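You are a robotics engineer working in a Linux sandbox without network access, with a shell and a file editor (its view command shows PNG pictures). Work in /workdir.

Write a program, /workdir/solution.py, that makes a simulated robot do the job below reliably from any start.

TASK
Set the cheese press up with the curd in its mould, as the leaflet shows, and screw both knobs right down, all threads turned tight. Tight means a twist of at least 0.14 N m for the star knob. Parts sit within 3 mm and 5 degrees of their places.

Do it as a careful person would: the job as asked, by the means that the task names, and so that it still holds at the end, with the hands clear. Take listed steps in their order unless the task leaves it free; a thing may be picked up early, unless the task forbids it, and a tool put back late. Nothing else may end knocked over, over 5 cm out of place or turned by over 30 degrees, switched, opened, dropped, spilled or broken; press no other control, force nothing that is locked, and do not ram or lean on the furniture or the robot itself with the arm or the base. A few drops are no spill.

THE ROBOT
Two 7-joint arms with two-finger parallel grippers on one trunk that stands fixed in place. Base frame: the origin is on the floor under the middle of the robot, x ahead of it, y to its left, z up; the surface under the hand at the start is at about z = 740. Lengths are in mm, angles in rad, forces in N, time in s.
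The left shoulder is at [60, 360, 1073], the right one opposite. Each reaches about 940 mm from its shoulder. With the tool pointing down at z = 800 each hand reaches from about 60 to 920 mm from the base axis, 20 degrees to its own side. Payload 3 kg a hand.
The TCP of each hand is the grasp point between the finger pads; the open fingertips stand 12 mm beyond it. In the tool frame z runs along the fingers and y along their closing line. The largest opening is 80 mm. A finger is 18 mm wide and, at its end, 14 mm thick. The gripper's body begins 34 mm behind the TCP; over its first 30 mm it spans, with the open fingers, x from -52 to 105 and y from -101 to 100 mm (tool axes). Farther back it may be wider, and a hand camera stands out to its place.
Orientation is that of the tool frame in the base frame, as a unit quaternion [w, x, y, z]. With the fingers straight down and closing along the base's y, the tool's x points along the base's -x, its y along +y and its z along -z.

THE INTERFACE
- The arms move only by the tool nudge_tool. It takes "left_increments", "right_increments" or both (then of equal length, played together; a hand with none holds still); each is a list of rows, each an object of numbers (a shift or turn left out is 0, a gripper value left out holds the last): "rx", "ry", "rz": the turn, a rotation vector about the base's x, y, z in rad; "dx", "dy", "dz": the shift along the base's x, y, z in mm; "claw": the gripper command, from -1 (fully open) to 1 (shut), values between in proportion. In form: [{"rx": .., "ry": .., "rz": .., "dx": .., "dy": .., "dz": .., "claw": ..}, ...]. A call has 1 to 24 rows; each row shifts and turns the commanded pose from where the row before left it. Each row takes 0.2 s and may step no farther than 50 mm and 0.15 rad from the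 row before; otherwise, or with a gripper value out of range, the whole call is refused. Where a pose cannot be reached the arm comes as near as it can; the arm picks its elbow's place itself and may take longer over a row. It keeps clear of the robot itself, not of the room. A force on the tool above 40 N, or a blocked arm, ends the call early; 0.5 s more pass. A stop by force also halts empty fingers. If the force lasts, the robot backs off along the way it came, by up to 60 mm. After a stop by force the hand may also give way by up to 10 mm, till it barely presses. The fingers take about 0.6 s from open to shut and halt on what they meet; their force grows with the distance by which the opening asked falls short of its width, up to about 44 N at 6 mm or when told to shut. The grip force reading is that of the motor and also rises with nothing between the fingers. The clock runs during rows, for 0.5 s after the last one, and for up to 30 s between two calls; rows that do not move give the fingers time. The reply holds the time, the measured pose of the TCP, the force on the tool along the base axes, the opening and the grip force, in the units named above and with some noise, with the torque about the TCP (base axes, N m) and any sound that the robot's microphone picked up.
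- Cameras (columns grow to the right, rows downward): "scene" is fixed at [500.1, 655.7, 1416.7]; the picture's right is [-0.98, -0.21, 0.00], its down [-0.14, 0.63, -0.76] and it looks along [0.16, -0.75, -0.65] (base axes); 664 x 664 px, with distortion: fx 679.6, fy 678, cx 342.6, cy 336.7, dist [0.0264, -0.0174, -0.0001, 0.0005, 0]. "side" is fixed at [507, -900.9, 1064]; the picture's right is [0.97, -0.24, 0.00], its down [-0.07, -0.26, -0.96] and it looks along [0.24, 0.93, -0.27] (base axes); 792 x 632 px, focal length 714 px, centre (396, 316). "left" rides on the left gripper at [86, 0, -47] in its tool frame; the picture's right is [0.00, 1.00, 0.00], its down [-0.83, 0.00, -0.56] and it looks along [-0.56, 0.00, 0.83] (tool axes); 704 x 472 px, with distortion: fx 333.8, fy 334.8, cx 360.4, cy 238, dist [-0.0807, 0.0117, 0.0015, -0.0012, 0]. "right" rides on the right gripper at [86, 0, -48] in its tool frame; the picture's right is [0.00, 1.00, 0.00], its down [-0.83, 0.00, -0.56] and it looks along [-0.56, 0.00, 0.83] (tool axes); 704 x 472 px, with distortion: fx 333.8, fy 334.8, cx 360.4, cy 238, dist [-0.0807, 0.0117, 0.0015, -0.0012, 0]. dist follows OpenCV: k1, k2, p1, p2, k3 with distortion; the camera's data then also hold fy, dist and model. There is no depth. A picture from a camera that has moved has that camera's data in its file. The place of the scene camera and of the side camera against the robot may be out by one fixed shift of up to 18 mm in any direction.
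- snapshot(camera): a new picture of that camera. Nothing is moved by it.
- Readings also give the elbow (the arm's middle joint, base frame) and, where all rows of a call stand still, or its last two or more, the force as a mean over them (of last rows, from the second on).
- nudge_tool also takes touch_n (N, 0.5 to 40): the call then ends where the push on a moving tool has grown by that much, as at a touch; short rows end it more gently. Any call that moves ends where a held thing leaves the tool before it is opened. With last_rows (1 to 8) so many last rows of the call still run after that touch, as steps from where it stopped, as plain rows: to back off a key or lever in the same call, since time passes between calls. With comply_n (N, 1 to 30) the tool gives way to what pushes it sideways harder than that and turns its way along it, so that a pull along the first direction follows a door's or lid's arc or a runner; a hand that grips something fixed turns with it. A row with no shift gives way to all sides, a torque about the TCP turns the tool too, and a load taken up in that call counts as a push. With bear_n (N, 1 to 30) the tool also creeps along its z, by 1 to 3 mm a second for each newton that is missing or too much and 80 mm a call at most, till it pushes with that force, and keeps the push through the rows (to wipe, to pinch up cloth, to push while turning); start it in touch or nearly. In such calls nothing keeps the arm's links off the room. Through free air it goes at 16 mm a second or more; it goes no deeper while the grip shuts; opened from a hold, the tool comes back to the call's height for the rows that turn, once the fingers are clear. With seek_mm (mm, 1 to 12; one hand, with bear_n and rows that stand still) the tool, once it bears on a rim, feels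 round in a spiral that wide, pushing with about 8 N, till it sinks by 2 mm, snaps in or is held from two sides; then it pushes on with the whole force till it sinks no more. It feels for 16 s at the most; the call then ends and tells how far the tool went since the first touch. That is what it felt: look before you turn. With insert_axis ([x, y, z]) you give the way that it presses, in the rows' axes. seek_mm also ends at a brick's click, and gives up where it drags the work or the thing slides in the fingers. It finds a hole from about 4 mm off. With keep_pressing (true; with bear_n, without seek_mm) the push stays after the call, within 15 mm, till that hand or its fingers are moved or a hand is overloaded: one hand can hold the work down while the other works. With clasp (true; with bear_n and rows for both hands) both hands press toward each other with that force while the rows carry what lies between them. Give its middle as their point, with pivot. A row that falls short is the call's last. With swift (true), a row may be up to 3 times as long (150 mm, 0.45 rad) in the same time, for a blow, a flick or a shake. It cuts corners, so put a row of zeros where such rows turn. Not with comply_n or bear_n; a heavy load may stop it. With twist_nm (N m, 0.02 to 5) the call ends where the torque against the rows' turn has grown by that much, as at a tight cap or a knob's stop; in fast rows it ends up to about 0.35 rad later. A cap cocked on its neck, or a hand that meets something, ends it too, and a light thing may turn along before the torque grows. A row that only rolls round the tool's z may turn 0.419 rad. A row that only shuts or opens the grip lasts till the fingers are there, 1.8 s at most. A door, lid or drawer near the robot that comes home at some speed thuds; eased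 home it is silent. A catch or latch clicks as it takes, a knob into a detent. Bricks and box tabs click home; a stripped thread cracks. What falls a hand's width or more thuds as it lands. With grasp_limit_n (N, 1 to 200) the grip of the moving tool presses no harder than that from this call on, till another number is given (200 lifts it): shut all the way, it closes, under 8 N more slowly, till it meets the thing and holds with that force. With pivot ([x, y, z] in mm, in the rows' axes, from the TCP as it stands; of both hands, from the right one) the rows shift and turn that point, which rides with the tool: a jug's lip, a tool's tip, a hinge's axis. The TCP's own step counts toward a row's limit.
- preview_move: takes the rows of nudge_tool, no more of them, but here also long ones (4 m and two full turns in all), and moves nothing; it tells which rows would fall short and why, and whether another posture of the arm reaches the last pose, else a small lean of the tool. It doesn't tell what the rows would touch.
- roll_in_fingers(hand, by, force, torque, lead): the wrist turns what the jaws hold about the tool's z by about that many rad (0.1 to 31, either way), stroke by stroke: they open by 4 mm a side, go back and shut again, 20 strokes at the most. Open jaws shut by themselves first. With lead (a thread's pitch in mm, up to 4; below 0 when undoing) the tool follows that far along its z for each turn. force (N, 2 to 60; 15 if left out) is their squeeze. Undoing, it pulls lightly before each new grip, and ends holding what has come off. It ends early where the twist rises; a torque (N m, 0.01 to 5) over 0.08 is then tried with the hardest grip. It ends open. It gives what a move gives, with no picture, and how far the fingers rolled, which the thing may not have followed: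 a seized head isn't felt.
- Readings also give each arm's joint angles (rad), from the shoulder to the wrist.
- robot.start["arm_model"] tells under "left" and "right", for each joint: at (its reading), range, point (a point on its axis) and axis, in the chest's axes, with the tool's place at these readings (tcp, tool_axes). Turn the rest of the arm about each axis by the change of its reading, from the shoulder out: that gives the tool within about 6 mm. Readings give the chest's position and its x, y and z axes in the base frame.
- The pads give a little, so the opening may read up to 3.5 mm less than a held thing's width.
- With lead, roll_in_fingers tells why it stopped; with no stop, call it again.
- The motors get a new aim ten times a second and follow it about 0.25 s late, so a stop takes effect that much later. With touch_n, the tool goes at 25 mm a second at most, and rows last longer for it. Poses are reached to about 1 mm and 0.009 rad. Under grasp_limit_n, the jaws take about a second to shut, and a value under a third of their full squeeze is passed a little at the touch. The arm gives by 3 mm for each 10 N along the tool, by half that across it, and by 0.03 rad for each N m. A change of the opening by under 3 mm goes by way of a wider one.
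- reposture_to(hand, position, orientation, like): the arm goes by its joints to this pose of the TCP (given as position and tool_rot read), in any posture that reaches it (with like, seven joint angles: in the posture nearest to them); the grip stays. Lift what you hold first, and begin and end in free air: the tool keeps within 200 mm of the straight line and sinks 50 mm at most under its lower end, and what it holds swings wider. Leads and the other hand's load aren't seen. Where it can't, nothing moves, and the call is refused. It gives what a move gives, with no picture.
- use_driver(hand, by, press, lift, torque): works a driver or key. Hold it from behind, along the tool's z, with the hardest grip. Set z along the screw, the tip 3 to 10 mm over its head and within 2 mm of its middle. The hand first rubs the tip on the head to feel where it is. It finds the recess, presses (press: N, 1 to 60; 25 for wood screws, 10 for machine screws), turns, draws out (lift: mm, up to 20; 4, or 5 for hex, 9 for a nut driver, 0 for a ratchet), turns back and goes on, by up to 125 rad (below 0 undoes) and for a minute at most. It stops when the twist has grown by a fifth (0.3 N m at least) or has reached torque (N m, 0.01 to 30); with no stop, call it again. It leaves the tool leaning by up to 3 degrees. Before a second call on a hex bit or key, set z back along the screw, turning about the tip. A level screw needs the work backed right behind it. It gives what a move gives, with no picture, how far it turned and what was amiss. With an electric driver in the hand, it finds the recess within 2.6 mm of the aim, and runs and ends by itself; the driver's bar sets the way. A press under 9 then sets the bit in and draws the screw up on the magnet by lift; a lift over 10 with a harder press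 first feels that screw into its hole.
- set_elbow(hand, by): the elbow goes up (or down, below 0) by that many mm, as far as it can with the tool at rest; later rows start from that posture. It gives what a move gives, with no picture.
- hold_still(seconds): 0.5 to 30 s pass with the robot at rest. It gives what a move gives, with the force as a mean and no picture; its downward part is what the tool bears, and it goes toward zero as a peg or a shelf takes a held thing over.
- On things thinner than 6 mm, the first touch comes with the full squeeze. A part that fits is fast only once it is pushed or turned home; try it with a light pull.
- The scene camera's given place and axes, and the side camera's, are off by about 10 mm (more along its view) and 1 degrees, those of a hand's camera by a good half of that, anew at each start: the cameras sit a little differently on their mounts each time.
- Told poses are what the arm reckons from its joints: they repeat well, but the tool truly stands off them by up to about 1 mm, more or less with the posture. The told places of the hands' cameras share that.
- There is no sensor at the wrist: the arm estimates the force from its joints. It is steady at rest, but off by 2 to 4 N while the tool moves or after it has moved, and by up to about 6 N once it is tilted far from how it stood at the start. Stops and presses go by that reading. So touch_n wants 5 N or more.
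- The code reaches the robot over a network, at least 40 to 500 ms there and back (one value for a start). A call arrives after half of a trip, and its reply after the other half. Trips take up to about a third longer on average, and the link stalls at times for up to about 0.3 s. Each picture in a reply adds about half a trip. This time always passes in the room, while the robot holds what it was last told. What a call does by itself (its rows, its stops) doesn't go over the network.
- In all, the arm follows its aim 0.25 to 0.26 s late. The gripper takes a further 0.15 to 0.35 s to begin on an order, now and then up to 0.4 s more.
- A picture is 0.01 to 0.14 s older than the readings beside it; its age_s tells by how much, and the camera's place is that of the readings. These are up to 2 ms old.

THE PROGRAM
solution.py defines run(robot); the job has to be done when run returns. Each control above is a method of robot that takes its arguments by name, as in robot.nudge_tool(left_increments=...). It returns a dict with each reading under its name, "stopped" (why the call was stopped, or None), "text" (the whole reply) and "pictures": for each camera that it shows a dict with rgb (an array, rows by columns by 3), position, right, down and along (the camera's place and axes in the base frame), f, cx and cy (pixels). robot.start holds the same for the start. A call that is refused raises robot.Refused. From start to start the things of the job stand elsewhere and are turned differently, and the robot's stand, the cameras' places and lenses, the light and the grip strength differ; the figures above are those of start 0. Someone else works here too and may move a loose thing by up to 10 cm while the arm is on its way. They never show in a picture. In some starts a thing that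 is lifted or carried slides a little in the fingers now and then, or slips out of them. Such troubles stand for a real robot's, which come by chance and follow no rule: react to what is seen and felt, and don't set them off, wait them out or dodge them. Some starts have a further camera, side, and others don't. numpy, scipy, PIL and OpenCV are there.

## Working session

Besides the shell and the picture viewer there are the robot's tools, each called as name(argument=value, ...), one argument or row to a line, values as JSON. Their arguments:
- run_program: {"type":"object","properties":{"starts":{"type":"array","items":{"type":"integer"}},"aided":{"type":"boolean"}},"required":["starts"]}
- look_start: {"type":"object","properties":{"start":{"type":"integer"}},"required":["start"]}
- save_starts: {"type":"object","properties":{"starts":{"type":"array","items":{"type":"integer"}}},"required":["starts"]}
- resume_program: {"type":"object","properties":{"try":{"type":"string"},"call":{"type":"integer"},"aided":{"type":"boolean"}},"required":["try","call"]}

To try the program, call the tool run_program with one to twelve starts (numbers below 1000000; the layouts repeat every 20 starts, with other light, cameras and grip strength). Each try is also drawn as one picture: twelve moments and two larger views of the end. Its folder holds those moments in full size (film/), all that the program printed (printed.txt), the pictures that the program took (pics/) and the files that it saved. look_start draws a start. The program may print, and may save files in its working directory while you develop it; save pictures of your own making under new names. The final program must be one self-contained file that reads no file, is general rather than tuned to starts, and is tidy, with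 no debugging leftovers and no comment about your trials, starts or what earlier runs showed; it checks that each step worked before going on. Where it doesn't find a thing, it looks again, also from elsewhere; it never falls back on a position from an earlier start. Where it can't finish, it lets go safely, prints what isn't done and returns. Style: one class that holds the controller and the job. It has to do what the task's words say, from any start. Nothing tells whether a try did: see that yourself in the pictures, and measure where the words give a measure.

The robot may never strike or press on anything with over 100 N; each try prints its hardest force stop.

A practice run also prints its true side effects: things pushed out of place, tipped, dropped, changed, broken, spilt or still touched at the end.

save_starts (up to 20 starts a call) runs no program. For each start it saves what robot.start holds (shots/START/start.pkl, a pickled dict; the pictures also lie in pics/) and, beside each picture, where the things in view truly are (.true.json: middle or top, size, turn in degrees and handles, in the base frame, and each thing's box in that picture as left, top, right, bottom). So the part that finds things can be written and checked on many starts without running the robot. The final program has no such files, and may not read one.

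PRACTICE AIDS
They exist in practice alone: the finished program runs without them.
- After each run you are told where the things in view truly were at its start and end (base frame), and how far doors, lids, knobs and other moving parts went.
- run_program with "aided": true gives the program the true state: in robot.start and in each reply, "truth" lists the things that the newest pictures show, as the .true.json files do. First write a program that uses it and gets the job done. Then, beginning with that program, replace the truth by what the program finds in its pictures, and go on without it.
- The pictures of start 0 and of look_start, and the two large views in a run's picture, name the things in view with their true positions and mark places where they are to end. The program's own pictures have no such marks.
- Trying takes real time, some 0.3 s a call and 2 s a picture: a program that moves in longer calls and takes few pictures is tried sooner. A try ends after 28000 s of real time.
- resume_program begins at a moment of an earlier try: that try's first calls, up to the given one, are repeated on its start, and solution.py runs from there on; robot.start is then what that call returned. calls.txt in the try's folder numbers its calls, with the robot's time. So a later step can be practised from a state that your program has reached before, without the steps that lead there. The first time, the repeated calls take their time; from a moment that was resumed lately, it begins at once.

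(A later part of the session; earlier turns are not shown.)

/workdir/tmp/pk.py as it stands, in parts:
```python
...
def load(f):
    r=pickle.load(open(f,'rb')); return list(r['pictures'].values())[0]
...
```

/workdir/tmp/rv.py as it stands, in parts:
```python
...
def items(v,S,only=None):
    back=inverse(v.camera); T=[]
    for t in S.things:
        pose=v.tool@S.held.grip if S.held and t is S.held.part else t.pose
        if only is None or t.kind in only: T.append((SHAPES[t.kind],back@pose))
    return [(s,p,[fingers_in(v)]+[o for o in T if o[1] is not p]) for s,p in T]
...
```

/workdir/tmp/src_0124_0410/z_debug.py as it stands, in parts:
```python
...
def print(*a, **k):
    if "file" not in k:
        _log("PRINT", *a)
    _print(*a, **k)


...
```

run_program(
  starts=[200,203,204,206,209,210,211,216,217,219],
  aided=true,
)

```text
start 200: the program ran to its end; ended at 1957 s after 974 calls; force stops 0; side effects: none; picture: runs/023_start200/film.png
truly, at the start (base frame, mm): cheese press base middle [603.0, -18.0, 843.0], turned 90.0 degrees; whey tray middle [799.0, 290.0, 757.0], turned -92.0 degrees; cheese mould middle [858.0, 149.0, 780.0], turned 25.0 degrees; fresh curd middle [676.0, 321.0, 772.0], turned -92.0 degrees; cheese follower middle [568.0, 177.0, 754.0], turned -90.0 degrees; pusher block middle [797.0, 57.0, 757.0], turned -50.0 degrees; oak pressure bar middle [923.0, -324.0, 755.0], turned -175.0 degrees; red cross bar middle [785.0, -315.0, 754.0], turned -90.0 degrees; press spring middle [836.0, -440.0, 755.0], turned -116.0 degrees; brass collar middle [672.0, -203.0, 752.0], turned -93.0 degrees; press spring middle [565.0, -230.0, 755.0], turned 175.0 degrees; brass collar middle [718.0, -263.0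, 752.0], turned 156.0 degrees; star knob middle [570.0, -176.0, 749.0], turned -163.0 degrees; star knob middle [611.0, -274.0, 750.0], turned 174.0 degrees; cheese mould board middle [748.0, 237.0, 744.0], turned -92.0 degrees; press spring board middle [750.0, -315.0, 750.0], turned -90.0 degrees
truly, at the end (base frame, mm): cheese press base middle [657.0, 19.0, 843.0], turned 4.0 degrees; whey tray middle [657.0, 8.0, 773.0], turned 4.0 degrees; cheese mould middle [656.0, 19.0, 800.0], turned -121.0 degrees; fresh curd middle [655.0, 19.0, 792.0], turned 132.0 degrees; cheese follower middle [655.0, 20.0, 830.0], turned 117.0 degrees; pusher block middle [655.0, 19.0, 841.0], turned -64.0 degrees; oak pressure bar middle [657.0, 19.0, 868.0], turned 4.0 degrees; red cross bar middle [768.0, -84.0, 752.0], turned -144.0 degrees; press spring middle [578.0, 14.0, 892.0], turned 47.0 degrees; brass collar middle [672.0, -203.0, 752.0], turned -93.0 degrees; press spring middle [737.0, 25.0, 892.0], turned 94.0 degrees; brass collar middle [718.0, -263.0, 752.0], turned 156.0 degrees; star knob middle [570.0, -176.0, 749.0], turned -163.0 degrees; star knob middle [611.0, -274.0, 750.0], turned 174.0 degrees; orange t-shirt middle [670.0, 511.0, 751.0], its own corners (two of the hem, then the upper outer ends) [[790.0, 535.0, 753.0], [788.0, 470.0, 749.0], [702.0, 441.0, 749.0], [703.0, 584.0, 751.0]], the middle of its top edge [795.0, 514.0, 748.0], 27% lying open
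Setback: the left arm was stopped: drop
Setback: the tray is not where it was
Setback: the left arm was stopped: drop
Setback: the follower is not where it was
Setback: the left arm was stopped: drop
Setback: the pusher is not where it was
Setback: the oak bar is not where it was
Setback: the right arm was stopped: drop
Setback: the spring is not where it was
Setback: the base was not where it had been
Setback: the right arm was stopped: drop
Setback: the red bar is not where it was
Setback: the red bar is not where it was
Setback: the red bar is not where it was
Setback: the red bar is not where it was
Setback: the red bar is not where it was
Setback: the red bar is not down on its seat
Not done: fit the red bar, fit the collar, fit the collar, fit the knob, fit the knob, screw a knob down, screw a knob down

start 203: the program ran to its end; ended at 2033 s after 946 calls; force stops 0; side effects: none; picture: runs/023_start203/film.png
truly, at the start (base frame, mm): cheese press base middle [771.0, -96.0, 843.0], turned -89.0 degrees; whey tray middle [898.0, 259.0, 755.0], turned 102.0 degrees; cheese mould middle [766.0, 143.0, 780.0], turned -9.0 degrees; fresh curd middle [568.0, 303.0, 764.0], turned 74.0 degrees; cheese follower middle [587.0, 16.0, 754.0], turned -153.0 degrees; pusher block middle [604.0, 160.0, 762.0], turned -50.0 degrees; oak pressure bar middle [919.0, -434.0, 755.0], turned -147.0 degrees; red cross bar middle [785.0, -367.0, 754.0], turned -90.0 degrees; press spring middle [557.0, -328.0, 755.0], turned 67.0 degrees; brass collar middle [564.0, -281.0, 744.0], turned 110.0 degrees; press spring middle [553.0, -110.0, 755.0], turned 147.0 degrees; brass collar middle [696.0, -521.0, 744.0], turned -107.0 degrees; star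 knob middle [601.0, -215.0, 749.0], turned -147.0 degrees; star knob middle [635.0, -386.0, 757.0], turned -36.0 degrees; cheese mould board middle [746.0, 206.0, 744.0], turned -92.0 degrees; press spring board middle [750.0, -367.0, 750.0], turned -90.0 degrees
truly, at the end (base frame, mm): cheese press base middle [779.0, -123.0, 843.0], turned -77.0 degrees; whey tray middle [769.0, -125.0, 773.0], turned -76.0 degrees; cheese mould middle [780.0, -123.0, 800.0], turned 15.0 degrees; fresh curd middle [779.0, -123.0, 792.0], turned 87.0 degrees; cheese follower middle [780.0, -123.0, 830.0], turned -118.0 degrees; pusher block middle [780.0, -124.0, 841.0], turned -105.0 degrees; oak pressure bar middle [779.0, -123.0, 868.0], turned -76.0 degrees; red cross bar middle [779.0, -123.0, 913.0], turned -76.0 degrees; press spring middle [799.0, -200.0, 892.0], turned 73.0 degrees; brass collar middle [761.0, -45.0, 923.0], turned -71.0 degrees; press spring middle [760.0, -45.0, 892.0], turned -50.0 degrees; brass collar middle [798.0, -201.0, 923.0], turned -65.0 degrees; star knob middle [626.0, -63.0, 758.0], turned 147.0 degrees; star knob middle [761.0, -45.0, 946.0], turned 153.0 degrees; orange t-shirt middle [671.0, 461.0, 751.0], its own corners (two of the hem, then the upper outer ends) [[790.0, 485.0, 753.0], [788.0, 419.0, 749.0], [702.0, 391.0, 749.0], [703.0, 534.0, 751.0]], the middle of its top edge [796.0, 464.0, 748.0], 27% lying open; press spring board middle [750.0, -367.0, 750.0], turned -90.0 degrees
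Setback: the right arm was stopped: drop
Setback: the follower is not where it was
Setback: the right arm was stopped: drop
Setback: the spring is not where it was
Setback: the right arm was stopped: drop
Setback: the red bar is not where it was
Setback: the right arm was stopped: drop
Setback: the collar is not where it was
Setback: the right arm was stopped: drop
Setback: the knob is not where it was
Setback: the right arm was stopped: drop
Setback: the knob is not where it was
Setback: the knob is not where it was
Not done: fit the knob, screw a knob down

start 204: the program ran to its end; ended at 679 s after 374 calls; force stops 0; side effects: none; picture: runs/023_start204/film.png
truly, at the start (base frame, mm): cheese press base middle [651.0, -69.0, 843.0], turned -10.0 degrees; whey tray middle [900.0, 317.0, 754.0], turned 148.0 degrees; cheese mould middle [837.0, 171.0, 780.0], turned 157.0 degrees; fresh curd middle [678.0, 348.0, 772.0], turned -94.0 degrees; cheese follower middle [639.0, 72.0, 754.0], turned -138.0 degrees; pusher block middle [877.0, -45.0, 757.0], turned -46.0 degrees; oak pressure bar middle [738.0, -497.0, 754.0], turned -102.0 degrees; red cross bar middle [566.0, -393.0, 746.0], turned -77.0 degrees; press spring middle [844.0, -402.0, 763.0], turned -107.0 degrees; brass collar middle [846.0, -251.0, 752.0], turned -76.0 degrees; press spring middle [668.0, -226.0, 763.0], turned -116.0 degrees; brass collar middle [592.0, -193.0, 744.0], turned -180.0 degrees; star knob middle [570.0, -255.0, 749.0], turned -176.0 degrees; star knob middle [781.0, -349.0, 757.0], turned 122.0 degrees; press spring board middle [750.0, -315.0, 750.0], turned -90.0 degrees; cheese mould board middle [747.0, 261.0, 744.0], turned -94.0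 degrees
truly, at the end (base frame, mm): cheese press base middle [651.0, -69.0, 843.0], turned -10.0 degrees; whey tray middle [648.0, -79.0, 773.0], turned -10.0 degrees; cheese mould middle [651.0, -68.0, 800.0], turned -64.0 degrees; fresh curd middle [650.0, -68.0, 792.0], turned -173.0 degrees; cheese follower middle [636.0, 75.0, 754.0], turned -140.0 degrees; pusher block middle [877.0, -45.0, 757.0], turned -46.0 degrees; oak pressure bar middle [738.0, -497.0, 754.0], turned -102.0 degrees; red cross bar middle [566.0, -393.0, 746.0], turned -77.0 degrees; press spring middle [844.0, -402.0, 763.0], turned -107.0 degrees; brass collar middle [846.0, -251.0, 752.0], turned -76.0 degrees; press spring middle [668.0, -226.0, 763.0], turned -116.0 degrees; brass collar middle [592.0, -193.0, 744.0], turned -180.0 degrees; star knob middle [570.0, -255.0, 749.0], turned -176.0 degrees; star knob middle [781.0, -349.0, 757.0], turned 122.0 degrees; orange t-shirt middle [671.0, 511.0, 751.0], its own corners (two of the hem, then the upper outer ends) [[790.0, 535.0, 753.0], [788.0, 469.0, 749.0], [702.0, 441.0, 749.0], [703.0, 584.0, 751.0]], the middle of its top edge [796.0, 514.0, 748.0], 27% lying open
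Setback: the left arm was stopped: drop
Setback: the tray is not where it was
Setback: the curd is not where it was
Setback: the left arm was stopped: drop
Setback: the curd is not where it was
Not done: fit the follower, fit the pusher, fit the oak bar, fit the spring, fit the spring, fit the red bar, fit the collar, fit the collar, fit the knob, fit the knob, screw a knob down, screw a knob down

start 206: the program ran to its end; ended at 2529 s after 1122 calls; force stops 0; side effects: none; picture: runs/023_start206/film.png
truly, at the start (base frame, mm): cheese press base middle [765.0, -90.0, 843.0], turned -90.0 degrees; whey tray middle [837.0, 251.0, 757.0], turned 6.0 degrees; cheese mould middle [866.0, 96.0, 778.0], turned -102.0 degrees; fresh curd middle [682.0, 297.0, 772.0], turned -94.0 degrees; cheese follower middle [623.0, -5.0, 754.0], turned -76.0 degrees; pusher block middle [878.0, -136.0, 757.0], turned -143.0 degrees; oak pressure bar middle [917.0, -402.0, 755.0], turned -24.0 degrees; red cross bar middle [747.0, -447.0, 754.0], turned -87.0 degrees; press spring middle [832.0, -497.0, 755.0], turned 178.0 degrees; brass collar middle [591.0, -266.0, 744.0], turned -1.0 degrees; press spring middle [593.0, -346.0, 755.0], turned -176.0 degrees; brass collar middle [648.0, -579.0, 744.0], turned 52.0 degrees; star knob middle [650.0, -266.0, 757.0], turned 84.0 degrees; star knob middle [622.0, -494.0, 749.0], turned 13.0 degrees; press spring board middle [760.0, -342.0, 750.0], turned -91.0 degrees; cheese mould board middle [752.0, 210.0, 744.0], turned -94.0 degrees
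truly, at the end (base frame, mm): cheese press base middle [668.0, -95.0, 843.0], turned -147.0 degrees; whey tray middle [662.0, -87.0, 773.0], turned -147.0 degrees; cheese mould middle [669.0, -96.0, 800.0], turned 68.0 degrees; fresh curd middle [670.0, -95.0, 792.0], turned -162.0 degrees; cheese follower middle [670.0, -96.0, 830.0], turned -112.0 degrees; pusher block middle [669.0, -96.0, 841.0], turned -21.0 degrees; oak pressure bar middle [667.0, -95.0, 868.0], turned -147.0 degrees; red cross bar middle [667.0, -95.0, 913.0], turned 33.0 degrees; press spring middle [601.0, -139.0, 892.0], turned 79.0 degrees; brass collar middle [600.0, -139.0, 923.0], turned -134.0 degrees; press spring middle [735.0, -51.0, 892.0], turned -135.0 degrees; brass collar middle [734.0, -52.0, 923.0], turned 95.0 degrees; star knob middle [630.0, -178.0, 773.0], turned -165.0 degrees; star knob middle [735.0, -51.0, 946.0], turned -7.0 degrees; orange t-shirt middle [670.0, 461.0, 751.0], its own corners (two of the hem, then the upper outer ends) [[790.0, 485.0, 753.0], [788.0, 420.0, 749.0], [702.0, 391.0, 749.0], [703.0, 534.0, 751.0]], the middle of its top edge [795.0, 464.0, 748.0], 27% lying open; press spring board middle [760.0, -342.0, 750.0], turned -91.0 degrees
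Setback: the left arm was stopped: drop
Setback: the tray is not where it was
Setback: the left arm was stopped: stopped in row 4 (left hand): the held thing left the tool; the commanded pose is now the measured one
Setback: the mould is not where it was
Setback: the left arm was stopped: drop
Setback: the curd is not where it was
Setback: the right hand did not get through: stopped in row 5 (right hand): the arm was blocked; the commanded pose is now the measured one
Setback: the right arm was stopped: drop
Setback: the pusher is not where it was
Setback: the right arm was stopped: drop
Setback: the collar is not where it was
Setback: the right arm was stopped: drop
Setback: the knob is not where it was
Setback: the right arm was stopped: drop
Setback: the knob is not where it was
Setback: the knob is not where it was
Setback: the knob is not where it was
Setback: the knob is not where it was
Not done: fit the knob, screw a knob down

start 209: the program ran to its end; ended at 212 s after 95 calls; force stops 0; side effects: press tray is still touched; picture: runs/023_start209/film.png
truly, at the start (base frame, mm): cheese press base middle [696.0, -60.0, 843.0], turned -74.0 degrees; whey tray middle [888.0, 328.0, 755.0], turned -167.0 degrees; cheese mould middle [797.0, 188.0, 780.0], turned 121.0 degrees; fresh curd middle [675.0, 327.0, 772.0], turned -90.0 degrees; cheese follower middle [572.0, 134.0, 754.0], turned -84.0 degrees; pusher block middle [792.0, 103.0, 762.0], turned 115.0 degrees; oak pressure bar middle [831.0, -206.0, 757.0], turned 90.0 degrees; red cross bar middle [785.0, -315.0, 754.0], turned -90.0 degrees; press spring middle [882.0, -181.0, 755.0], turned 58.0 degrees; brass collar middle [819.0, -473.0, 744.0], turned -111.0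 degrees; press spring middle [751.0, -324.0, 763.0], turned 77.0 degrees; brass collar middle [565.0, -293.0, 744.0], turned 24.0 degrees; star knob middle [634.0, -302.0, 757.0], turned -69.0 degrees; star knob middle [604.0, -375.0, 750.0], turned -120.0 degrees; cheese mould board middle [750.0, 245.0, 744.0], turned -90.0 degrees; press spring board middle [750.0, -315.0, 750.0], turned -90.0 degrees
truly, at the end (base frame, mm): cheese press base middle [631.0, -38.0, 843.0], turned -114.0 degrees; whey tray middle [890.0, 326.0, 780.0], turned -171.0 degrees; cheese mould middle [797.0, 188.0, 780.0], turned 121.0 degrees; fresh curd middle [675.0, 327.0, 772.0], turned -90.0 degrees; cheese follower middle [572.0, 134.0, 754.0], turned -84.0 degrees; pusher block middle [792.0, 103.0, 762.0], turned 115.0 degrees; oak pressure bar middle [831.0, -206.0, 757.0], turned 90.0 degrees; red cross bar middle [785.0, -315.0, 754.0], turned -90.0 degrees; press spring middle [882.0, -181.0, 755.0], turned 58.0 degrees; brass collar middle [819.0, -473.0, 744.0], turned -111.0 degrees; press spring middle [751.0, -324.0, 763.0], turned 77.0 degrees; brass collar middle [565.0, -293.0, 744.0], turned 24.0 degrees; star knob middle [634.0, -302.0, 757.0], turned -69.0 degrees; star knob middle [604.0, -375.0, 750.0], turned -120.0 degrees; cheese mould board middle [750.0, 245.0, 744.0], turned -90.0 degrees; orange t-shirt middle [671.0, 511.0, 751.0], its own corners (two of the hem, then the upper outer ends) [[790.0, 535.0, 753.0], [788.0, 469.0, 749.0], [702.0, 441.0, 749.0], [703.0, 584.0, 751.0]], the middle of its top edge [796.0, 514.0, 748.0], 27% lying open
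Setback: the right hand did not get through: it fell short
Setback: the right hand did not get through: it fell short
Setback: there is no place to put the tray
Setback: there is no place to put the tray
Setback: there is no place to put the tray
Setback: there is no place to put the tray
Setback: there is no place to put the tray
Setback: there is no place to put the tray
Setback: there is no place to put the tray
Setback: there is no place to put the tray
Setback: there is no place to put the tray
Not done: fit the tray, fit the mould, fit the curd, fit the follower, fit the pusher, fit the oak bar, fit the spring, fit the spring, fit the red bar, fit the collar, fit the collar, fit the knob, fit the knob, screw a knob down, screw a knob down

start 210: the program ran to its end; ended at 1469 s after 677 calls; force stops 0; side effects: none; picture: runs/023_start210/film.png
truly, at the start (base frame, mm): cheese press base middle [778.0, 22.0, 843.0], turned 89.0 degrees; whey tray middle [887.0, 378.0, 756.0], turned -159.0 degrees; cheese mould middle [855.0, 223.0, 780.0], turned -30.0 degrees; fresh curd middle [578.0, 306.0, 764.0], turned 149.0 degrees; cheese follower middle [588.0, 87.0, 754.0], turned -158.0 degrees; pusher block middle [584.0, 166.0, 757.0], turned 16.0 degrees; oak pressure bar middle [592.0, -207.0, 753.0], turned 98.0 degrees; red cross bar middle [675.0, -428.0, 746.0], turned -24.0 degrees; press spring middle [690.0, -172.0, 763.0], turned -9.0 degrees; brass collar middle [710.0, -249.0, 752.0], turned 30.0 degrees; press spring middle [778.0, -173.0, 763.0], turned 100.0 degrees; brass collar middle [612.0, -66.0, 744.0], turned 19.0 degrees; star knob middle [660.0, -225.0, 757.0], turned -90.0 degrees; star knob middle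 [793.0, -278.0, 757.0], turned 100.0 degrees; press spring board middle [750.0, -265.0, 750.0], turned -90.0 degrees; cheese mould board middle [752.0, 299.0, 744.0], turned -89.0 degrees
truly, at the end (base frame, mm): cheese press base middle [778.0, 22.0, 843.0], turned 89.0 degrees; whey tray middle [789.0, 21.0, 773.0], turned 89.0 degrees; cheese mould middle [778.0, 21.0, 800.0], turned -80.0 degrees; fresh curd middle [778.0, 22.0, 792.0], turned 159.0 degrees; cheese follower middle [778.0, 21.0, 830.0], turned 139.0 degrees; pusher block middle [778.0, 21.0, 841.0], turned 15.0 degrees; oak pressure bar middle [906.0, 8.0, 760.0], turned 92.0 degrees; red cross bar middle [675.0, -428.0, 746.0], turned -24.0 degrees; press spring middle [690.0, -172.0, 763.0], turned -9.0 degrees; brass collar middle [710.0, -249.0, 752.0], turned 30.0 degrees; press spring middle [778.0, -173.0, 763.0], turned 100.0 degrees; brass collar middle [612.0, -66.0, 744.0], turned 19.0 degrees; star knob middle [660.0, -225.0, 757.0], turned -90.0 degrees; star knob middle [793.0, -278.0, 757.0], turned 100.0 degrees; orange t-shirt middle [670.0, 561.0, 751.0], its own corners (two of the hem, then the upper outer ends) [[790.0, 585.0, 753.0], [788.0, 520.0, 749.0], [702.0, 491.0, 749.0], [703.0, 634.0, 751.0]], the middle of its top edge [795.0, 564.0, 748.0], 27% lying open
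Setback: the left arm was stopped: drop
Setback: the tray is not where it was
Setback: the left arm was stopped: drop
Setback: the follower is not where it was
Setback: the left arm was stopped: drop
Setback: the oak bar is not where it was
Setback: the oak bar is not where it was
Setback: the oak bar is not down on its seat
Setback: the oak bar is not where it was
Setback: the oak bar is not where it was
Setback: the oak bar is not where it was
Setback: the oak bar is not where it was
Setback: the oak bar is not where it was
Not done: fit the oak bar, fit the spring, fit the spring, fit the red bar, fit the collar, fit the collar, fit the knob, fit the knob, screw a knob down, screw a knob down

start 211: the program ran to its end; ended at 2673 s after 1283 calls; force stops 0; side effects: none; picture: runs/023_start211/film.png
truly, at the start (base frame, mm): cheese press base middle [785.0, -83.0, 843.0], turned 97.0 degrees; whey tray middle [906.0, 281.0, 754.0], turned 74.0 degrees; cheese mould middle [843.0, 117.0, 780.0], turned 24.0 degrees; fresh curd middle [675.0, 277.0, 772.0], turned -90.0 degrees; cheese follower middle [608.0, 156.0, 759.0], turned 144.0 degrees; pusher block middle [618.0, -177.0, 757.0], turned 144.0 degrees; oak pressure bar middle [670.0, -526.0, 749.0], turned -3.0 degrees; red cross bar middle [785.0, -365.0, 754.0], turned -90.0 degrees; press spring middle [859.0, -227.0, 755.0], turned -160.0 degrees; brass collar middle [820.0, -492.0, 744.0], turned 117.0 degrees; press spring middle [672.0, -232.0, 755.0], turned 114.0 degrees; brass collar middle [926.0, -346.0, 744.0], turned 85.0 degrees; star knob middle [566.0, -289.0, 749.0], turned -70.0 degrees; star knob middle [643.0, -374.0, 757.0], turned 145.0 degrees
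truly, at the end (base frame, mm): cheese press base middle [771.0, -47.0, 843.0], turned 86.0 degrees; whey tray middle [782.0, -48.0, 773.0], turned 86.0 degrees; cheese mould middle [771.0, -47.0, 800.0], turned 160.0 degrees; fresh curd middle [771.0, -47.0, 792.0], turned -94.0 degrees; cheese follower middle [771.0, -46.0, 830.0], turned -175.0 degrees; pusher block middle [771.0, -46.0, 841.0], turned 169.0 degrees; oak pressure bar middle [771.0, -47.0, 868.0], turned 86.0 degrees; red cross bar middle [771.0, -47.0, 913.0], turned 86.0 degrees; press spring middle [777.0, 32.0, 892.0], turned -70.0 degrees; press spring middle [765.0, -127.0, 892.0], turned 163.0 degrees; brass collar middle [777.0, 32.0, 923.0], turned 143.0 degrees; star knob middle [765.0, -127.0, 946.0], turned -24.0 degrees; star knob middle [855.0, -76.0, 749.0], turned -9.0 degrees; orange t-shirt middle [670.0, 461.0, 751.0], its own corners (two of the hem, then the upper outer ends) [[790.0, 485.0, 753.0], [788.0, 420.0, 749.0], [702.0, 391.0, 749.0], [703.0, 534.0, 751.0]], the middle of its top edge [795.0, 464.0, 748.0], 27% lying open; press spring board middle [750.0, -366.0, 750.0], turned -90.0 degrees
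truly, parts that move: mailer left outer wall turns from 90 (shut) to 0 (open) degrees: 0 at the start, 0 to 0 on the way, 0 at the end
Setback: the right arm was stopped: drop
Setback: the spring is not where it was
Setback: the tray is not where it was
Setback: the left arm was stopped: drop
Setback: the curd is not where it was
Setback: the right arm was stopped: drop
Setback: the follower is not where it was
Setback: the right hand did not get through: stopped in row 5 (right hand): the force on the tool changed by as much as was asked; the commanded pose now lies on the row's line, as far along as the tool got
Setback: the right arm was stopped: drop
Setback: the collar is not where it was
Setback: the right arm was stopped: drop
Setback: the knob is not where it was
Setback: the right arm was stopped: drop
Setback: the knob is not where it was
Setback: the knob is not where it was
Setback: the knob is not where it was
Setback: the knob is not where it was
Setback: the knob is not where it was
Not done: fit the knob, screw a knob down

start 216: the program ran to its end; ended at 686 s after 341 calls; force stops 0; side effects: press follower on the floor; picture: runs/023_start216/film.png
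truly, at the start (base frame, mm): cheese press base middle [782.0, -47.0, 843.0], turned -82.0 degrees; whey tray middle [819.0, 261.0, 757.0], turned 80.0 degrees; cheese mould middle [773.0, 137.0, 780.0], turned -22.0 degrees; fresh curd middle [675.0, 312.0, 772.0], turned -90.0 degrees; cheese follower middle [606.0, 96.0, 758.0], turned 56.0 degrees; pusher block middle [680.0, 207.0, 765.0], turned 166.0 degrees; oak pressure bar middle [847.0, -315.0, 757.0], turned -92.0 degrees; red cross bar middle [782.0, -313.0, 754.0], turned -92.0 degrees; press spring middle [673.0, 56.0, 755.0], turned 164.0 degrees; brass collar middle [635.0, -61.0, 744.0], turned -170.0 degrees; press spring middle [620.0, -10.0, 755.0], turned 88.0 degrees; brass collar middle [614.0, -161.0, 744.0], turned 165.0 degrees; star knob middle [627.0, -253.0, 757.0], turned -113.0 degrees; star knob middle [606.0, -408.0, 750.0], turned 125.0 degrees; cheese mould board middle [750.0, 230.0, 744.0], turned -90.0 degrees; press spring board middle [747.0, -312.0, 750.0], turned -92.0 degrees
truly, at the end (base frame, mm): cheese press base middle [782.0, -47.0, 843.0], turned -82.0 degrees; whey tray middle [772.0, -50.0, 773.0], turned -82.0 degrees; cheese mould middle [782.0, -48.0, 800.0], turned 67.0 degrees; fresh curd middle [782.0, -48.0, 792.0], turned 140.0 degrees; cheese follower middle [210.0, 236.0, 15.0], turned 48.0 degrees; pusher block middle [680.0, 207.0, 765.0], turned 166.0 degrees; oak pressure bar middle [847.0, -315.0, 757.0], turned -92.0 degrees; red cross bar middle [782.0, -313.0, 754.0], turned -92.0 degrees; press spring middle [654.0, 68.0, 748.0], turned -123.0 degrees; brass collar middle [635.0, -61.0, 744.0], turned -170.0 degrees; press spring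 middle [620.0, -10.0, 755.0], turned 88.0 degrees; brass collar middle [614.0, -161.0, 744.0], turned 165.0 degrees; star knob middle [627.0, -253.0, 757.0], turned -113.0 degrees; star knob middle [606.0, -408.0, 750.0], turned 125.0 degrees; orange t-shirt middle [671.0, 511.0, 751.0], its own corners (two of the hem, then the upper outer ends) [[790.0, 535.0, 753.0], [788.0, 469.0, 749.0], [702.0, 441.0, 749.0], [703.0, 584.0, 751.0]], the middle of its top edge [796.0, 514.0, 748.0], 27% lying open
Setback: the left arm was stopped: drop
Setback: the curd is not down on its seat
Setback: the curd is not where it was
Not done: fit the follower, fit the pusher, fit the oak bar, fit the spring, fit the spring, fit the red bar, fit the collar, fit the collar, fit the knob, fit the knob, screw a knob down, screw a knob down

start 217: the program ran to its end; ended at 1747 s after 887 calls; force stops 0; side effects: none; picture: runs/023_start217/film.png
truly, at the start (base frame, mm): cheese press base middle [765.0, -39.0, 843.0], turned -88.0 degrees; whey tray middle [729.0, 202.0, 757.0], turned 119.0 degrees; cheese mould middle [874.0, 136.0, 778.0], turned 89.0 degrees; fresh curd middle [575.0, 271.0, 764.0], turned -123.0 degrees; cheese follower middle [596.0, 60.0, 754.0], turned 39.0 degrees; pusher block middle [877.0, 32.0, 757.0], turned 166.0 degrees; oak pressure bar middle [905.0, -348.0, 755.0], turned 147.0 degrees; red cross bar middle [785.0, -315.0, 754.0], turned -90.0 degrees; press spring middle [557.0, -380.0, 755.0], turned -62.0 degrees; brass collar middle [788.0, -181.0, 744.0], turned -5.0 degrees; press spring middle [582.0, -424.0, 755.0], turned -176.0 degrees; brass collar middle [625.0, -191.0, 749.0], turned -71.0 degrees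; star knob middle [561.0, -272.0, 749.0], turned -140.0 degrees; star knob middle [665.0, -310.0, 757.0], turned 44.0 degrees; press spring board middle [750.0, -315.0, 750.0], turned -90.0 degrees; cheese mould board middle [750.0, 245.0, 744.0], turned -90.0 degrees
truly, at the end (base frame, mm): cheese press base middle [674.0, -52.0, 843.0], turned -129.0 degrees; whey tray middle [666.0, -45.0, 773.0], turned -129.0 degrees; cheese mould middle [674.0, -51.0, 800.0], turned -130.0 degrees; fresh curd middle [675.0, -50.0, 792.0], turned -144.0 degrees; cheese follower middle [674.0, -51.0, 830.0], turned 52.0 degrees; pusher block middle [675.0, -51.0, 841.0], turned -13.0 degrees; oak pressure bar middle [674.0, -51.0, 868.0], turned -129.0 degrees; red cross bar middle [674.0, -51.0, 913.0], turned 51.0 degrees; press spring middle [624.0, -113.0, 892.0], turned -47.0 degrees; brass collar middle [724.0, 10.0, 923.0], turned -36.0 degrees; press spring middle [724.0, 11.0, 892.0], turned -56.0 degrees; brass collar middle [764.0, -32.0, 768.0], turned -139.0 degrees; star knob middle [561.0, -272.0, 749.0], turned -140.0 degrees; star knob middle [665.0, -310.0, 757.0], turned 44.0 degrees; orange t-shirt middle [670.0, 511.0, 751.0], its own corners (two of the hem, then the upper outer ends) [[790.0, 535.0, 753.0], [788.0, 470.0, 749.0], [702.0, 441.0, 749.0], [703.0, 584.0, 751.0]], the middle of its top edge [795.0, 514.0, 748.0], 27% lying open
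Setback: the left arm was stopped: drop
Setback: the mould is not where it was
Setback: the right arm was stopped: drop
Setback: the follower is not where it was
Setback: the right arm was stopped: drop
Setback: the spring is not where it was
Setback: the right arm was stopped: drop
Setback: the red bar is not where it was
Setback: the right arm was stopped: drop
Setback: the collar is not where it was
Setback: the collar is not where it was
Setback: the collar is not where it was
Setback: the collar is not where it was
Setback: the collar is not where it was
Not done: fit the collar, fit the knob, fit the knob, screw a knob down, screw a knob down

start 219: the program ran to its end; ended at 309 s after 157 calls; force stops 0; side effects: none; picture: runs/023_start219/film.png
truly, at the start (base frame, mm): cheese press base middle [759.0, 12.0, 843.0], turned 64.0 degrees; whey tray middle [914.0, 300.0, 754.0], turned 91.0 degrees; cheese mould middle [701.0, 202.0, 780.0], turned 47.0 degrees; fresh curd middle [675.0, 377.0, 772.0], turned -90.0 degrees; cheese follower middle [598.0, 282.0, 758.0], turned -4.0 degrees; pusher block middle [590.0, 63.0, 757.0], turned -76.0 degrees; oak pressure bar middle [893.0, -350.0, 754.0], turned 91.0 degrees; red cross bar middle [785.0, -265.0, 754.0], turned -90.0 degrees; press spring middle [611.0, -101.0, 755.0], turned 111.0 degrees; brass collar middle [675.0, -247.0, 752.0], turned -90.0 degrees; press spring middle [737.0, -423.0, 755.0], turned -173.0 degrees; brass collar middle [604.0, -377.0, 744.0], turned 8.0 degrees; star knob middle [570.0, -152.0, 749.0], turned -149.0 degrees; star knob middle [570.0, -285.0, 749.0], turned -109.0 degrees; press spring board middle [750.0, -265.0, 750.0],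 turned -90.0 degrees; cheese mould board middle [750.0, 295.0, 744.0], turned -90.0 degrees
truly, at the end (base frame, mm): cheese press base middle [759.0, 12.0, 843.0], turned 64.0 degrees; whey tray middle [775.0, 290.0, 757.0], turned 30.0 degrees; cheese mould middle [701.0, 202.0, 780.0], turned 47.0 degrees; fresh curd middle [675.0, 377.0, 772.0], turned -90.0 degrees; cheese follower middle [598.0, 282.0, 758.0], turned -4.0 degrees; pusher block middle [590.0, 63.0, 757.0], turned -76.0 degrees; oak pressure bar middle [893.0, -350.0, 754.0], turned 91.0 degrees; red cross bar middle [785.0, -265.0, 754.0], turned -90.0 degrees; press spring middle [611.0, -101.0, 755.0], turned 111.0 degrees; brass collar middle [675.0, -247.0, 752.0], turned -90.0 degrees; press spring middle [737.0, -423.0, 755.0], turned -173.0 degrees; brass collar middle [604.0, -377.0, 744.0], turned 8.0 degrees; star knob middle [570.0, -152.0, 749.0], turned -149.0 degrees; star knob middle [570.0, -285.0, 749.0], turned -109.0 degrees; orange t-shirt middle [670.0, 561.0, 751.0], its own corners (two of the hem, then the upper outer ends) [[790.0, 585.0, 753.0], [788.0, 520.0, 749.0], [702.0, 491.0, 749.0], [703.0, 634.0, 751.0]], the middle of its top edge [795.0, 564.0, 748.0], 27% lying open
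Setback: the left arm was stopped: drop
Setback: the tray is not where it was
Setback: the left arm was stopped: stopped in row 2 (left hand): the held thing left the tool; the commanded pose is now the measured one
Setback: the tray is not where it was
Not done: fit the tray, fit the mould, fit the curd, fit the follower, fit the pusher, fit the oak bar, fit the spring, fit the spring, fit the red bar, fit the collar, fit the collar, fit the knob, fit the knob, screw a knob down, screw a knob down
```

```bash
cd /workdir; sed -n '18,200p' runs/023_start209/log.txt | grep -v "settle\|sure" | cut -c1-230 | head -70
```

```text
[37]     base [695.4 -60.5 741. ] h-73.5 t0.2 0.71 0.74
[37]     square board [749.5 244.5 739.3] h-0.0 t0.1 0.73 0.49
[37]     peg board [ 749.3 -315.7  739. ] h-90.0 t0.1 0.80 0.55
[37]     leaflet [919.5 -21.5 742.7] h-3.5 t57.6 0.73 0.54
[37]     tray [889.5 317.6 746.7] h-167.1 t7.0 0.69 0.59
[37]     mould [796.7 187.5 747.6] h0.0 t0.2 0.70 0.73
[37]     curd [674.8 326.7 748.4] h0.0 t0.2 0.61 0.54
[37]     follower [571.4 133.6 740.8] h0.0 t0.3 0.73 0.68
[37]     pusher [792.  107.2 744.4] h-0.0 t15.2 0.74 0.30
[37]     oak bar [ 830.7 -206.6  747.6] h-89.6 t0.1 0.78 0.55
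[37]     spring [ 750.6 -324.6  746.8] h0.0 t0.2 0.75 0.47
[37]     spring [ 881.9 -181.5  739.1] h0.0 t0.1 0.72 0.38
[37]     red bar [ 784.6 -315.7  747.6] h-90.0 t0.3 0.83 0.48
[37]     collar [ 818.4 -473.2  739.3] h0.0 t0.1 0.75 0.25
[37]     collar [ 564.5 -292.7  740.1] h0.0 t0.1 0.73 0.24
[37]     knob [ 633.6 -302.5  747.6] h20.5 t0.1 0.72 0.37
[37]     knob [ 603.8 -375.2  740.3] h-31.4 t1.4 0.69 0.32
[37]     left [ 2.09 -1.92  6.34][ 0.5  0.3 -0. ]
[37]     right [ 3.22 -0.14 -5.03][-0.3 -0.   0.1]
[37] == ('tray', 0) held=False t=55.0 cpu=40
[37]   gather
[37]     plan_clearing spring right [ 690.  -380.   747.7] h0.0 t0.0
[44]     fit_standing spring n1 0.83 [ 0. -0.  0.][-0.  0. -0.]
[47]     fit_standing spring n1 0.78 [ 0. -0. -0.][-0.  0. -0.]
[48]   short right [ 5.4  -3.04 11.59][ 0.1 -1.  -0.2] goal [ 880.9  -181.46  769.81] stretch [685.12] roll [-2.1] q [0.117, 1.211, 0.129, 1.066, -0.927, 0.375, -2.046]
[48] PRINT Setback: the right hand did not get through: it fell short
[48] == ('tray', 0) held=False t=109.0 cpu=42
[48]   gather
[48]     plan_clearing spring right [ 690.  -380.   747.7] h0.0 t0.0
[49]   short right [ -5.9    2.6  -11.81][-0.3  1.   0.4] goal [ 886.3  -184.5   921.71] stretch [662.45] roll [-2.27] q [0.058, 0.929, 0.23, 1.264, -0.859, 0.496, -2.155]
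[54]     fit_standing spring n1 0.80 [ 0. -0. -0.][0. 0. 0.]
[57]     fit_standing spring n1 0.77 [ 0.  0. -0.][-0.  0. -0.]
[58]   short right [ 5.6  -2.71 12.2 ][ 0.7 -1.2 -0.5] goal [ 880.7  -181.39  768.1 ] stretch [685.34] roll [-2.1] q [0.12, 1.213, 0.119, 1.07, -0.92, 0.36, -2.033]
[58] PRINT Setback: the right hand did not get through: it fell short
[58] == ('tray', 0) held=False t=127.0 cpu=43
[58]   gather
[58]     plan_clearing None
[58]     plan_tow right 80.0 cost 0.0 [-73.28  28.65  -0.25][ -0.   -0.  -31.5]
[58]   tow
[59]   short right [ -5.6    2.5  -13.44][-0.4  1.   0.4] goal [ 886.3  -184.1   922.44] stretch [661.78] roll [-2.26] q [0.061, 0.929, 0.222, 1.265, -0.853, 0.482, -2.149]
[64]     fit_standing base n1 0.77 [-1.33 -1.18  0.01][-0.1 -0.  -1.2]
[64]     fit_rod_tops 0.84 [0.34 0.06 0.22][0. 0. 0.]
[64]     fit_rod_tops 0.57 [-1.63  0.28  0.7 ][-0. -0. -0.]
[66]     shut w 7.3 g 42.9
[72]     fit_standing base n1 0.37 [ 0.05 -2.28 -0.12][ 0.  -0.   0.1]
[72]     fit_standing base n1 0.77 [ 9.47 -3.79 -0.04][-0.   0.1 -7.6]
[72] == ('tray', 0) held=False t=164.6 cpu=53
[72]     plan_move tray left cost 13.2 lean -20 open 17 spot [690.  180.  747.7] h180.0 t0.0
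[81]     fit_standing tray n1 0.76 [-0.  0.  0.][0.  0.  0.2]
[81]     fit_standing tray n1 0.76 [0. 0. 0.][0. 0. 0.]
[84]     fit_standing tray n2 0.71 [-0.  0.  0.][0.  0.  0.2]
[84]     fit_standing tray n1 0.66 [0. 0. 0.][ 0.  0. -0.]
[86]     shut w 3.8 g 42.8
[89]     fit_held tray 0.75 [-3.04 -0.37 -8.1 ][ -7.9   0.3 -22.7]
[89] == ('tray', 0) held=True t=199.9 cpu=59
[90]   put_aside
[90] PRINT Setback: there is no place to put the tray
[90] == ('tray', 0) held=True t=202.8 cpu=59
[91]   put_aside
[91] PRINT Setback: there is no place to put the tray
[91] == ('tray', 0) held=True t=204.3 cpu=60
[92]   put_aside
[92] PRINT Setback: there is no place to put the tray
[92] == ('tray', 0) held=True t=206.3 cpu=60
[93]   put_aside
[93] PRINT Setback: there is no place to put the tray
[93] == ('tray', 0) held=True t=208.1 cpu=61
[94]   put_aside
[94] PRINT Setback: there is no place to put the tray
[94] == ('tray', 0) held=True t=209.9 cpu=61
```

```bash
cd /workdir && sed -n '18,200p' runs/022_start109/log.txt | grep -v "settle\|sure" | cut -c1-200 | sed -n '18,40p'
```

```text
[37]     left [-0.25 -0.33 -2.16][-0.8 -0.  -0.3]
[37]     right [-0.16 -3.86  3.64][-0.1 -0.   0.3]
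[37] == ('tray', 0) held=False t=53.8 cpu=39
[37]     plan_move tray left cost 13.0 lean 20 open 17 spot [ 570. -140.  740.] h180.0 t0.0
[45]     fit_standing tray n1 0.77 [-0.    0.    0.02][0.  0.  0.2]
[45]     fit_standing tray n1 0.77 [ 0. -0.  0.][ 0. -0.  0.]
[48]     fit_standing tray n2 0.74 [-0.  0.  0.][0.  0.  0.2]
[48]     fit_standing tray n1 0.72 [-0.  0. -0.][ 0. -0.  0.]
[50]     shut w 3.6 g 42.2
[53]     fit_held tray 0.74 [ 3.13 -0.35  1.46][ 0.4  0.5 -3.8]
[53] == ('tray', 0) held=True t=110.4 cpu=44
[54]   put_aside
[60]     fit_held tray 0.76 [-0.09 -0.09  0.2 ][ 0.3 -0.   0.1]
[61]     let go [  40.5 -143.6   -0.4] h-106.5 t0.2 F [0.9, 0.7, 0.7]
[63] == ('tray', 0) held=False t=136.6 cpu=45
[63]     plan_move tray right cost 4.6 lean -0 open 17 spot None
[73]     fit_standing tray n1 0.80 [-0.01 -0.01  0.02][-0.  0.  0.]
[73]     fit_standing tray n1 0.80 [0. 0. 0.][-0.  0.  0.]
[76]     fit_standing tray n2 0.79 [-0.01 -0.01  0.02][-0.   0.   0.1]
[76]     fit_standing tray n1 0.78 [-0. -0.  0.][ 0. -0.  0.]
[78]     shut w 2.3 g 43.2
[81]     fit_held tray 0.74 [-0.8  -0.61  0.43][-0.2 -0.   0.1]
[81] == ('tray', 0) held=True t=173.3 cpu=49
```

```bash
cd /workdir && export OMP_NUM_THREADS=1 && python3 tmp/rv.py 023_start209 84 89 89r 47r; python3 - <<'E'
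import pickle
s=pickle.load(open('/workdir/shots/0/start.pkl','rb'))
for j in s['arm_model']['right']['joints'] if 'joints' in s['arm_model']['right'] else s['arm_model']['right'].items(): print(j)
E
grep -h "short" runs/01[48]*/log.txt runs/02[123]*/log.txt | python3 -c "
import sys,re
import numpy as np
for l in sys.stdin:
    m=re.findall(r'\[([^\]]*)\]',l)
    d=np.array(m[1].split(),float)
    if np.linalg.norm(d)>4.5: print(l[:200].rstrip())
"
```

```text
('at', [0.10105, 0.0356, 0.08709, 2.2342, -0.00401, 0.87232, 0.19007])
('range', [[-2.86234, 2.86234], [-1.72788, 1.72788], [-2.86234, 2.86234], [0.10472, 3.03687], [-2.86234, 2.86234], [-0.57596, 3.12414], [-3.64774, 2.07694]])
('point', [[60.0, -360.0, 0.0], [60.0, -360.0, 0.0], [71.2, -358.9, 315.8], [152.2, -343.4, 312.9], [493.0, -278.0, 129.0], [493.0, -278.0, 129.0], [579.4, -261.3, 21.9]])
('axis', [[0.0, 0.0, 1.0], [-0.1009, 0.9949, 0.0], [0.0355, 0.0036, 0.9994], [-0.187, 0.9824, 0.0031], [0.7517, 0.1451, -0.6434], [-0.1895, 0.9819, 0.0], [-0.0004, 0.0, -1.0]])
('slides', [False, False, False, False, False, False, False])
('tcp', [579.4, -261.3, -78.1])
('tool_axes', [[-1.0, -0.0006, 0.0004], [-0.0006, 1.0, 0.0], [-0.0004, 0.0, -1.0]])
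[617]   short left [-7.3  0.7 -6.6][ 0.2  1.2 -0.5] goal [587.8  53.8 994.4] stretch [533.83] roll [-0.12] q [0.25, 0.262, 0.297, 1.96, -0.091, 0.932, -0.072]
[248]   short right [-1.7 -0.4 -5.7][0. 0. 0.] goal [ 821.6 -614.9  812.5] stretch [646.38] roll [-2.24] q [-0.354, 0.991, 0.023, 1.379, -0.635, 0.333, -2.229]
[262]   short right [-2.8  0.4 -5.2][0.  0.1 0. ] goal [ 765.8 -614.3  811.3] stretch [624.52] roll [-3.12] q [-0.384, 0.869, 0.042, 1.522, -0.065, 0.534, -3.082]
[579]   short right [ 0.1 -0.5 -6.2][ 0.4  0.3 -0.6] goal [573.8 -53.7 993.2] stretch [526.42] roll [0.66] q [0.908, 0.257, -0.391, 1.981, 0.122, 0.93, 0.579]
[672]   short right [ 0.46 -0.48  4.79][ 0.5 -0.3 -0.1] goal [626.54   1.68 921.61] stretch [586.56] roll [-0.24] q [0.607, 0.525, -0.047, 1.712, 0.031, 0.895, -0.264]
[444]   short right [ -3.6   3.  -10.4][ 0.1  0.7 -0.1] goal [678.1  -0.8 998.7] stretch [602.02] roll [-0.66] q [0.309, 0.506, 0.239, 1.641, -0.003, 0.836, -0.572]
[241]   short right [-1.8 -0.5 -5.1][-0.5  0.2  0. ] goal [ 816.2 -347.   814.3] stretch [609.22] roll [-3.1] q [-0.216, 0.885, 0.253, 1.574, -0.482, 0.38, -2.808]
[583]   short left [ 0.7  0.3 -5.1][-0.  0. -0.] goal [516.4 254.5 992.4] stretch [400.39] roll [-0.03] q [-0.14, -0.129, 0.365, 2.443, 0.065, 0.817, -0.079]
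[340]   short left [-2.6  3.3 -3. ][0.1 0.6 0.6] goal [590.   -2.4 990.2] stretch [544.03] roll [0.44] q [0.576, 0.307, 0.033, 1.909, -0.075, 0.827, 0.461]
[938]   short right [-1.4   4.46 -1.71][-0.2  0.2  0. ] goal [806.5  -23.46 946.71] stretch [691.24] roll [-1.24] q [0.11, 0.984, 0.45, 1.035, -0.012, 0.963, -1.059]
[49]   short right [ -5.    1.5 -13.4][ 0.   1.2 -0.1] goal [ 558.6  -52.5 1001.1] stretch [510.41] roll [0.25] q [0.384, 0.194, 0.183, 2.049, -0.049, 0.895, 0.279]
[88]   short left [-1.1 -0.7 -6. ][-0.5  0.4 -0.1] goal [838.6 199.7 994.9] stretch [675.52] roll [-0.42] q [0.012, 0.792, 0.272, 1.176, -0.138, 0.995, -0.319]
[308]   short right [-2.2 -1.7 -5.3][-0.1  0.6 -0.1] goal [ 817.2 -335.8  814.2] stretch [611.33] roll [-3.1] q [-0.197, 0.887, 0.248, 1.567, -0.433, 0.393, -2.838]
[270]   short left [-5.7  2.4 -7.3][0.3 0.7 0. ] goal [592.3  -0.6 995.7] stretch [546.03] roll [0.44] q [0.525, 0.302, 0.087, 1.913, -0.094, 0.833, 0.466]
[251]   short right [-2.2 -1.4 -5.1][ 0. -0.  0.] goal [ 852.3 -583.9  813.4] stretch [662.98] roll [-1.96] q [-0.248, 1.049, -0.065, 1.29, -0.761, 0.293, -2.023]
[266]   short right [-3.5 -0.5 -5.6][ 0.1 -0.   0. ] goal [ 766.2 -610.7  812.7] stretch [607.09] roll [-3.12] q [-0.41, 0.846, 0.07, 1.614, -0.126, 0.361, -3.042]
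[238]   short right [-6.2 -2.8 -9. ][-0.8  1.  -0. ] goal [ 593.7 -137.4  996.1] stretch [503.04] roll [0.68] q [0.567, 0.168, -0.176, 2.084, 0.033, 0.895, 0.66]
[259]   short left [ 1.22 -0.01  4.55][-0.8 -0.2  0.1] goal [790.38  84.01 921.65] stretch [676.58] roll [-1.2] q [0.286, 0.86, 0.061, 1.166, 0.157, 1.026, -1.183]
[260]   short left [-1.    0.2  -4.56][0.7 0.3 0.1] goal [791.6   84.   970.46] stretch [681.1] roll [-1.19] q [0.29, 0.822, 0.058, 1.127, 0.143, 1.108, -1.159]
[347]   short right [-1.9 -1.8 -6. ][-0.2  0.4  0.4] goal [ 826.5 -305.7  815.3] stretch [623.3] roll [-3.] q [0.026, 0.894, 0.047, 1.517, -0.15, 0.401, -2.96]
[925]   short right [0.54 0.79 5.01][ 0.2 -0.4 -0. ] goal [672.56 236.41 958.09] stretch [676.17] roll [-2.93] q [0.745, 0.897, 0.045, 1.166, -0.183, 0.555, -2.897]
[926]   short right [0.74 1.19 4.61][ 0.4 -0.3  0. ] goal [672.56 236.41 957.59] stretch [676.16] roll [-2.93] q [0.745, 0.901, 0.047, 1.161, -0.183, 0.559, -2.896]
[927]   short right [-1.9  -1.8  -9.19][-0.8  0.5 -0.1] goal [673.3  237.6  974.09] stretch [676.95] roll [-2.93] q [0.744, 0.892, 0.051, 1.162, -0.185, 0.579, -2.899]
[72]   short right [ 0.9  0.6 -4.7][-0.4 -0.3 -0. ] goal [582.3  10.3 992.6] stretch [566.61] roll [-0.26] q [0.358, 0.374, 0.286, 1.799, -0.12, 0.988, -0.175]
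[573]   short left [ 0.9  3.5 -3.5][ 0.   0.1 -0. ] goal [778.9  25.6 991.8] stretch [674.02] roll [-0.43] q [0.23, 0.787, 0.281, 1.189, -0.14, 0.991, -0.328]
[741]   short left [-1.3  0.2 -6.1][0. 0. 0.] goal [576.6  14.4 994.7] stretch [549.72] roll [-0.31] q [0.131, 0.337, 0.499, 1.885, -0.192, 0.97, -0.187]
[903]   short right [ 1.1 -5.7 -3.1][-0.  0.  0.] goal [ 798.1 -201.2  992.5] stretch [678.07] roll [0.07] q [0.03, 0.773, 0.274, 1.152, -0.204, 1.239, 0.155]
[406]   short right [ -6.2  -3.1 -10.8][-0.3  1.3  0. ] goal [ 593.4 -135.   999.3] stretch [502.74] roll [0.68] q [0.445, 0.162, -0.047, 2.086, 0.012, 0.89, 0.67]
[48]   short right [ 5.4  -3.04 11.59][ 0.1 -1.  -0.2] goal [ 880.9  -181.46  769.81] stretch [685.12] roll [-2.1] q [0.117, 1.211, 0.129, 1.066, -0.927, 0.375, -2.046]Traceback (most recent call last):
  File "<string>", line 6, in <module>
    d=np.array(m[1].split(),float)
               ~^^^
IndexError: list index out of range
```

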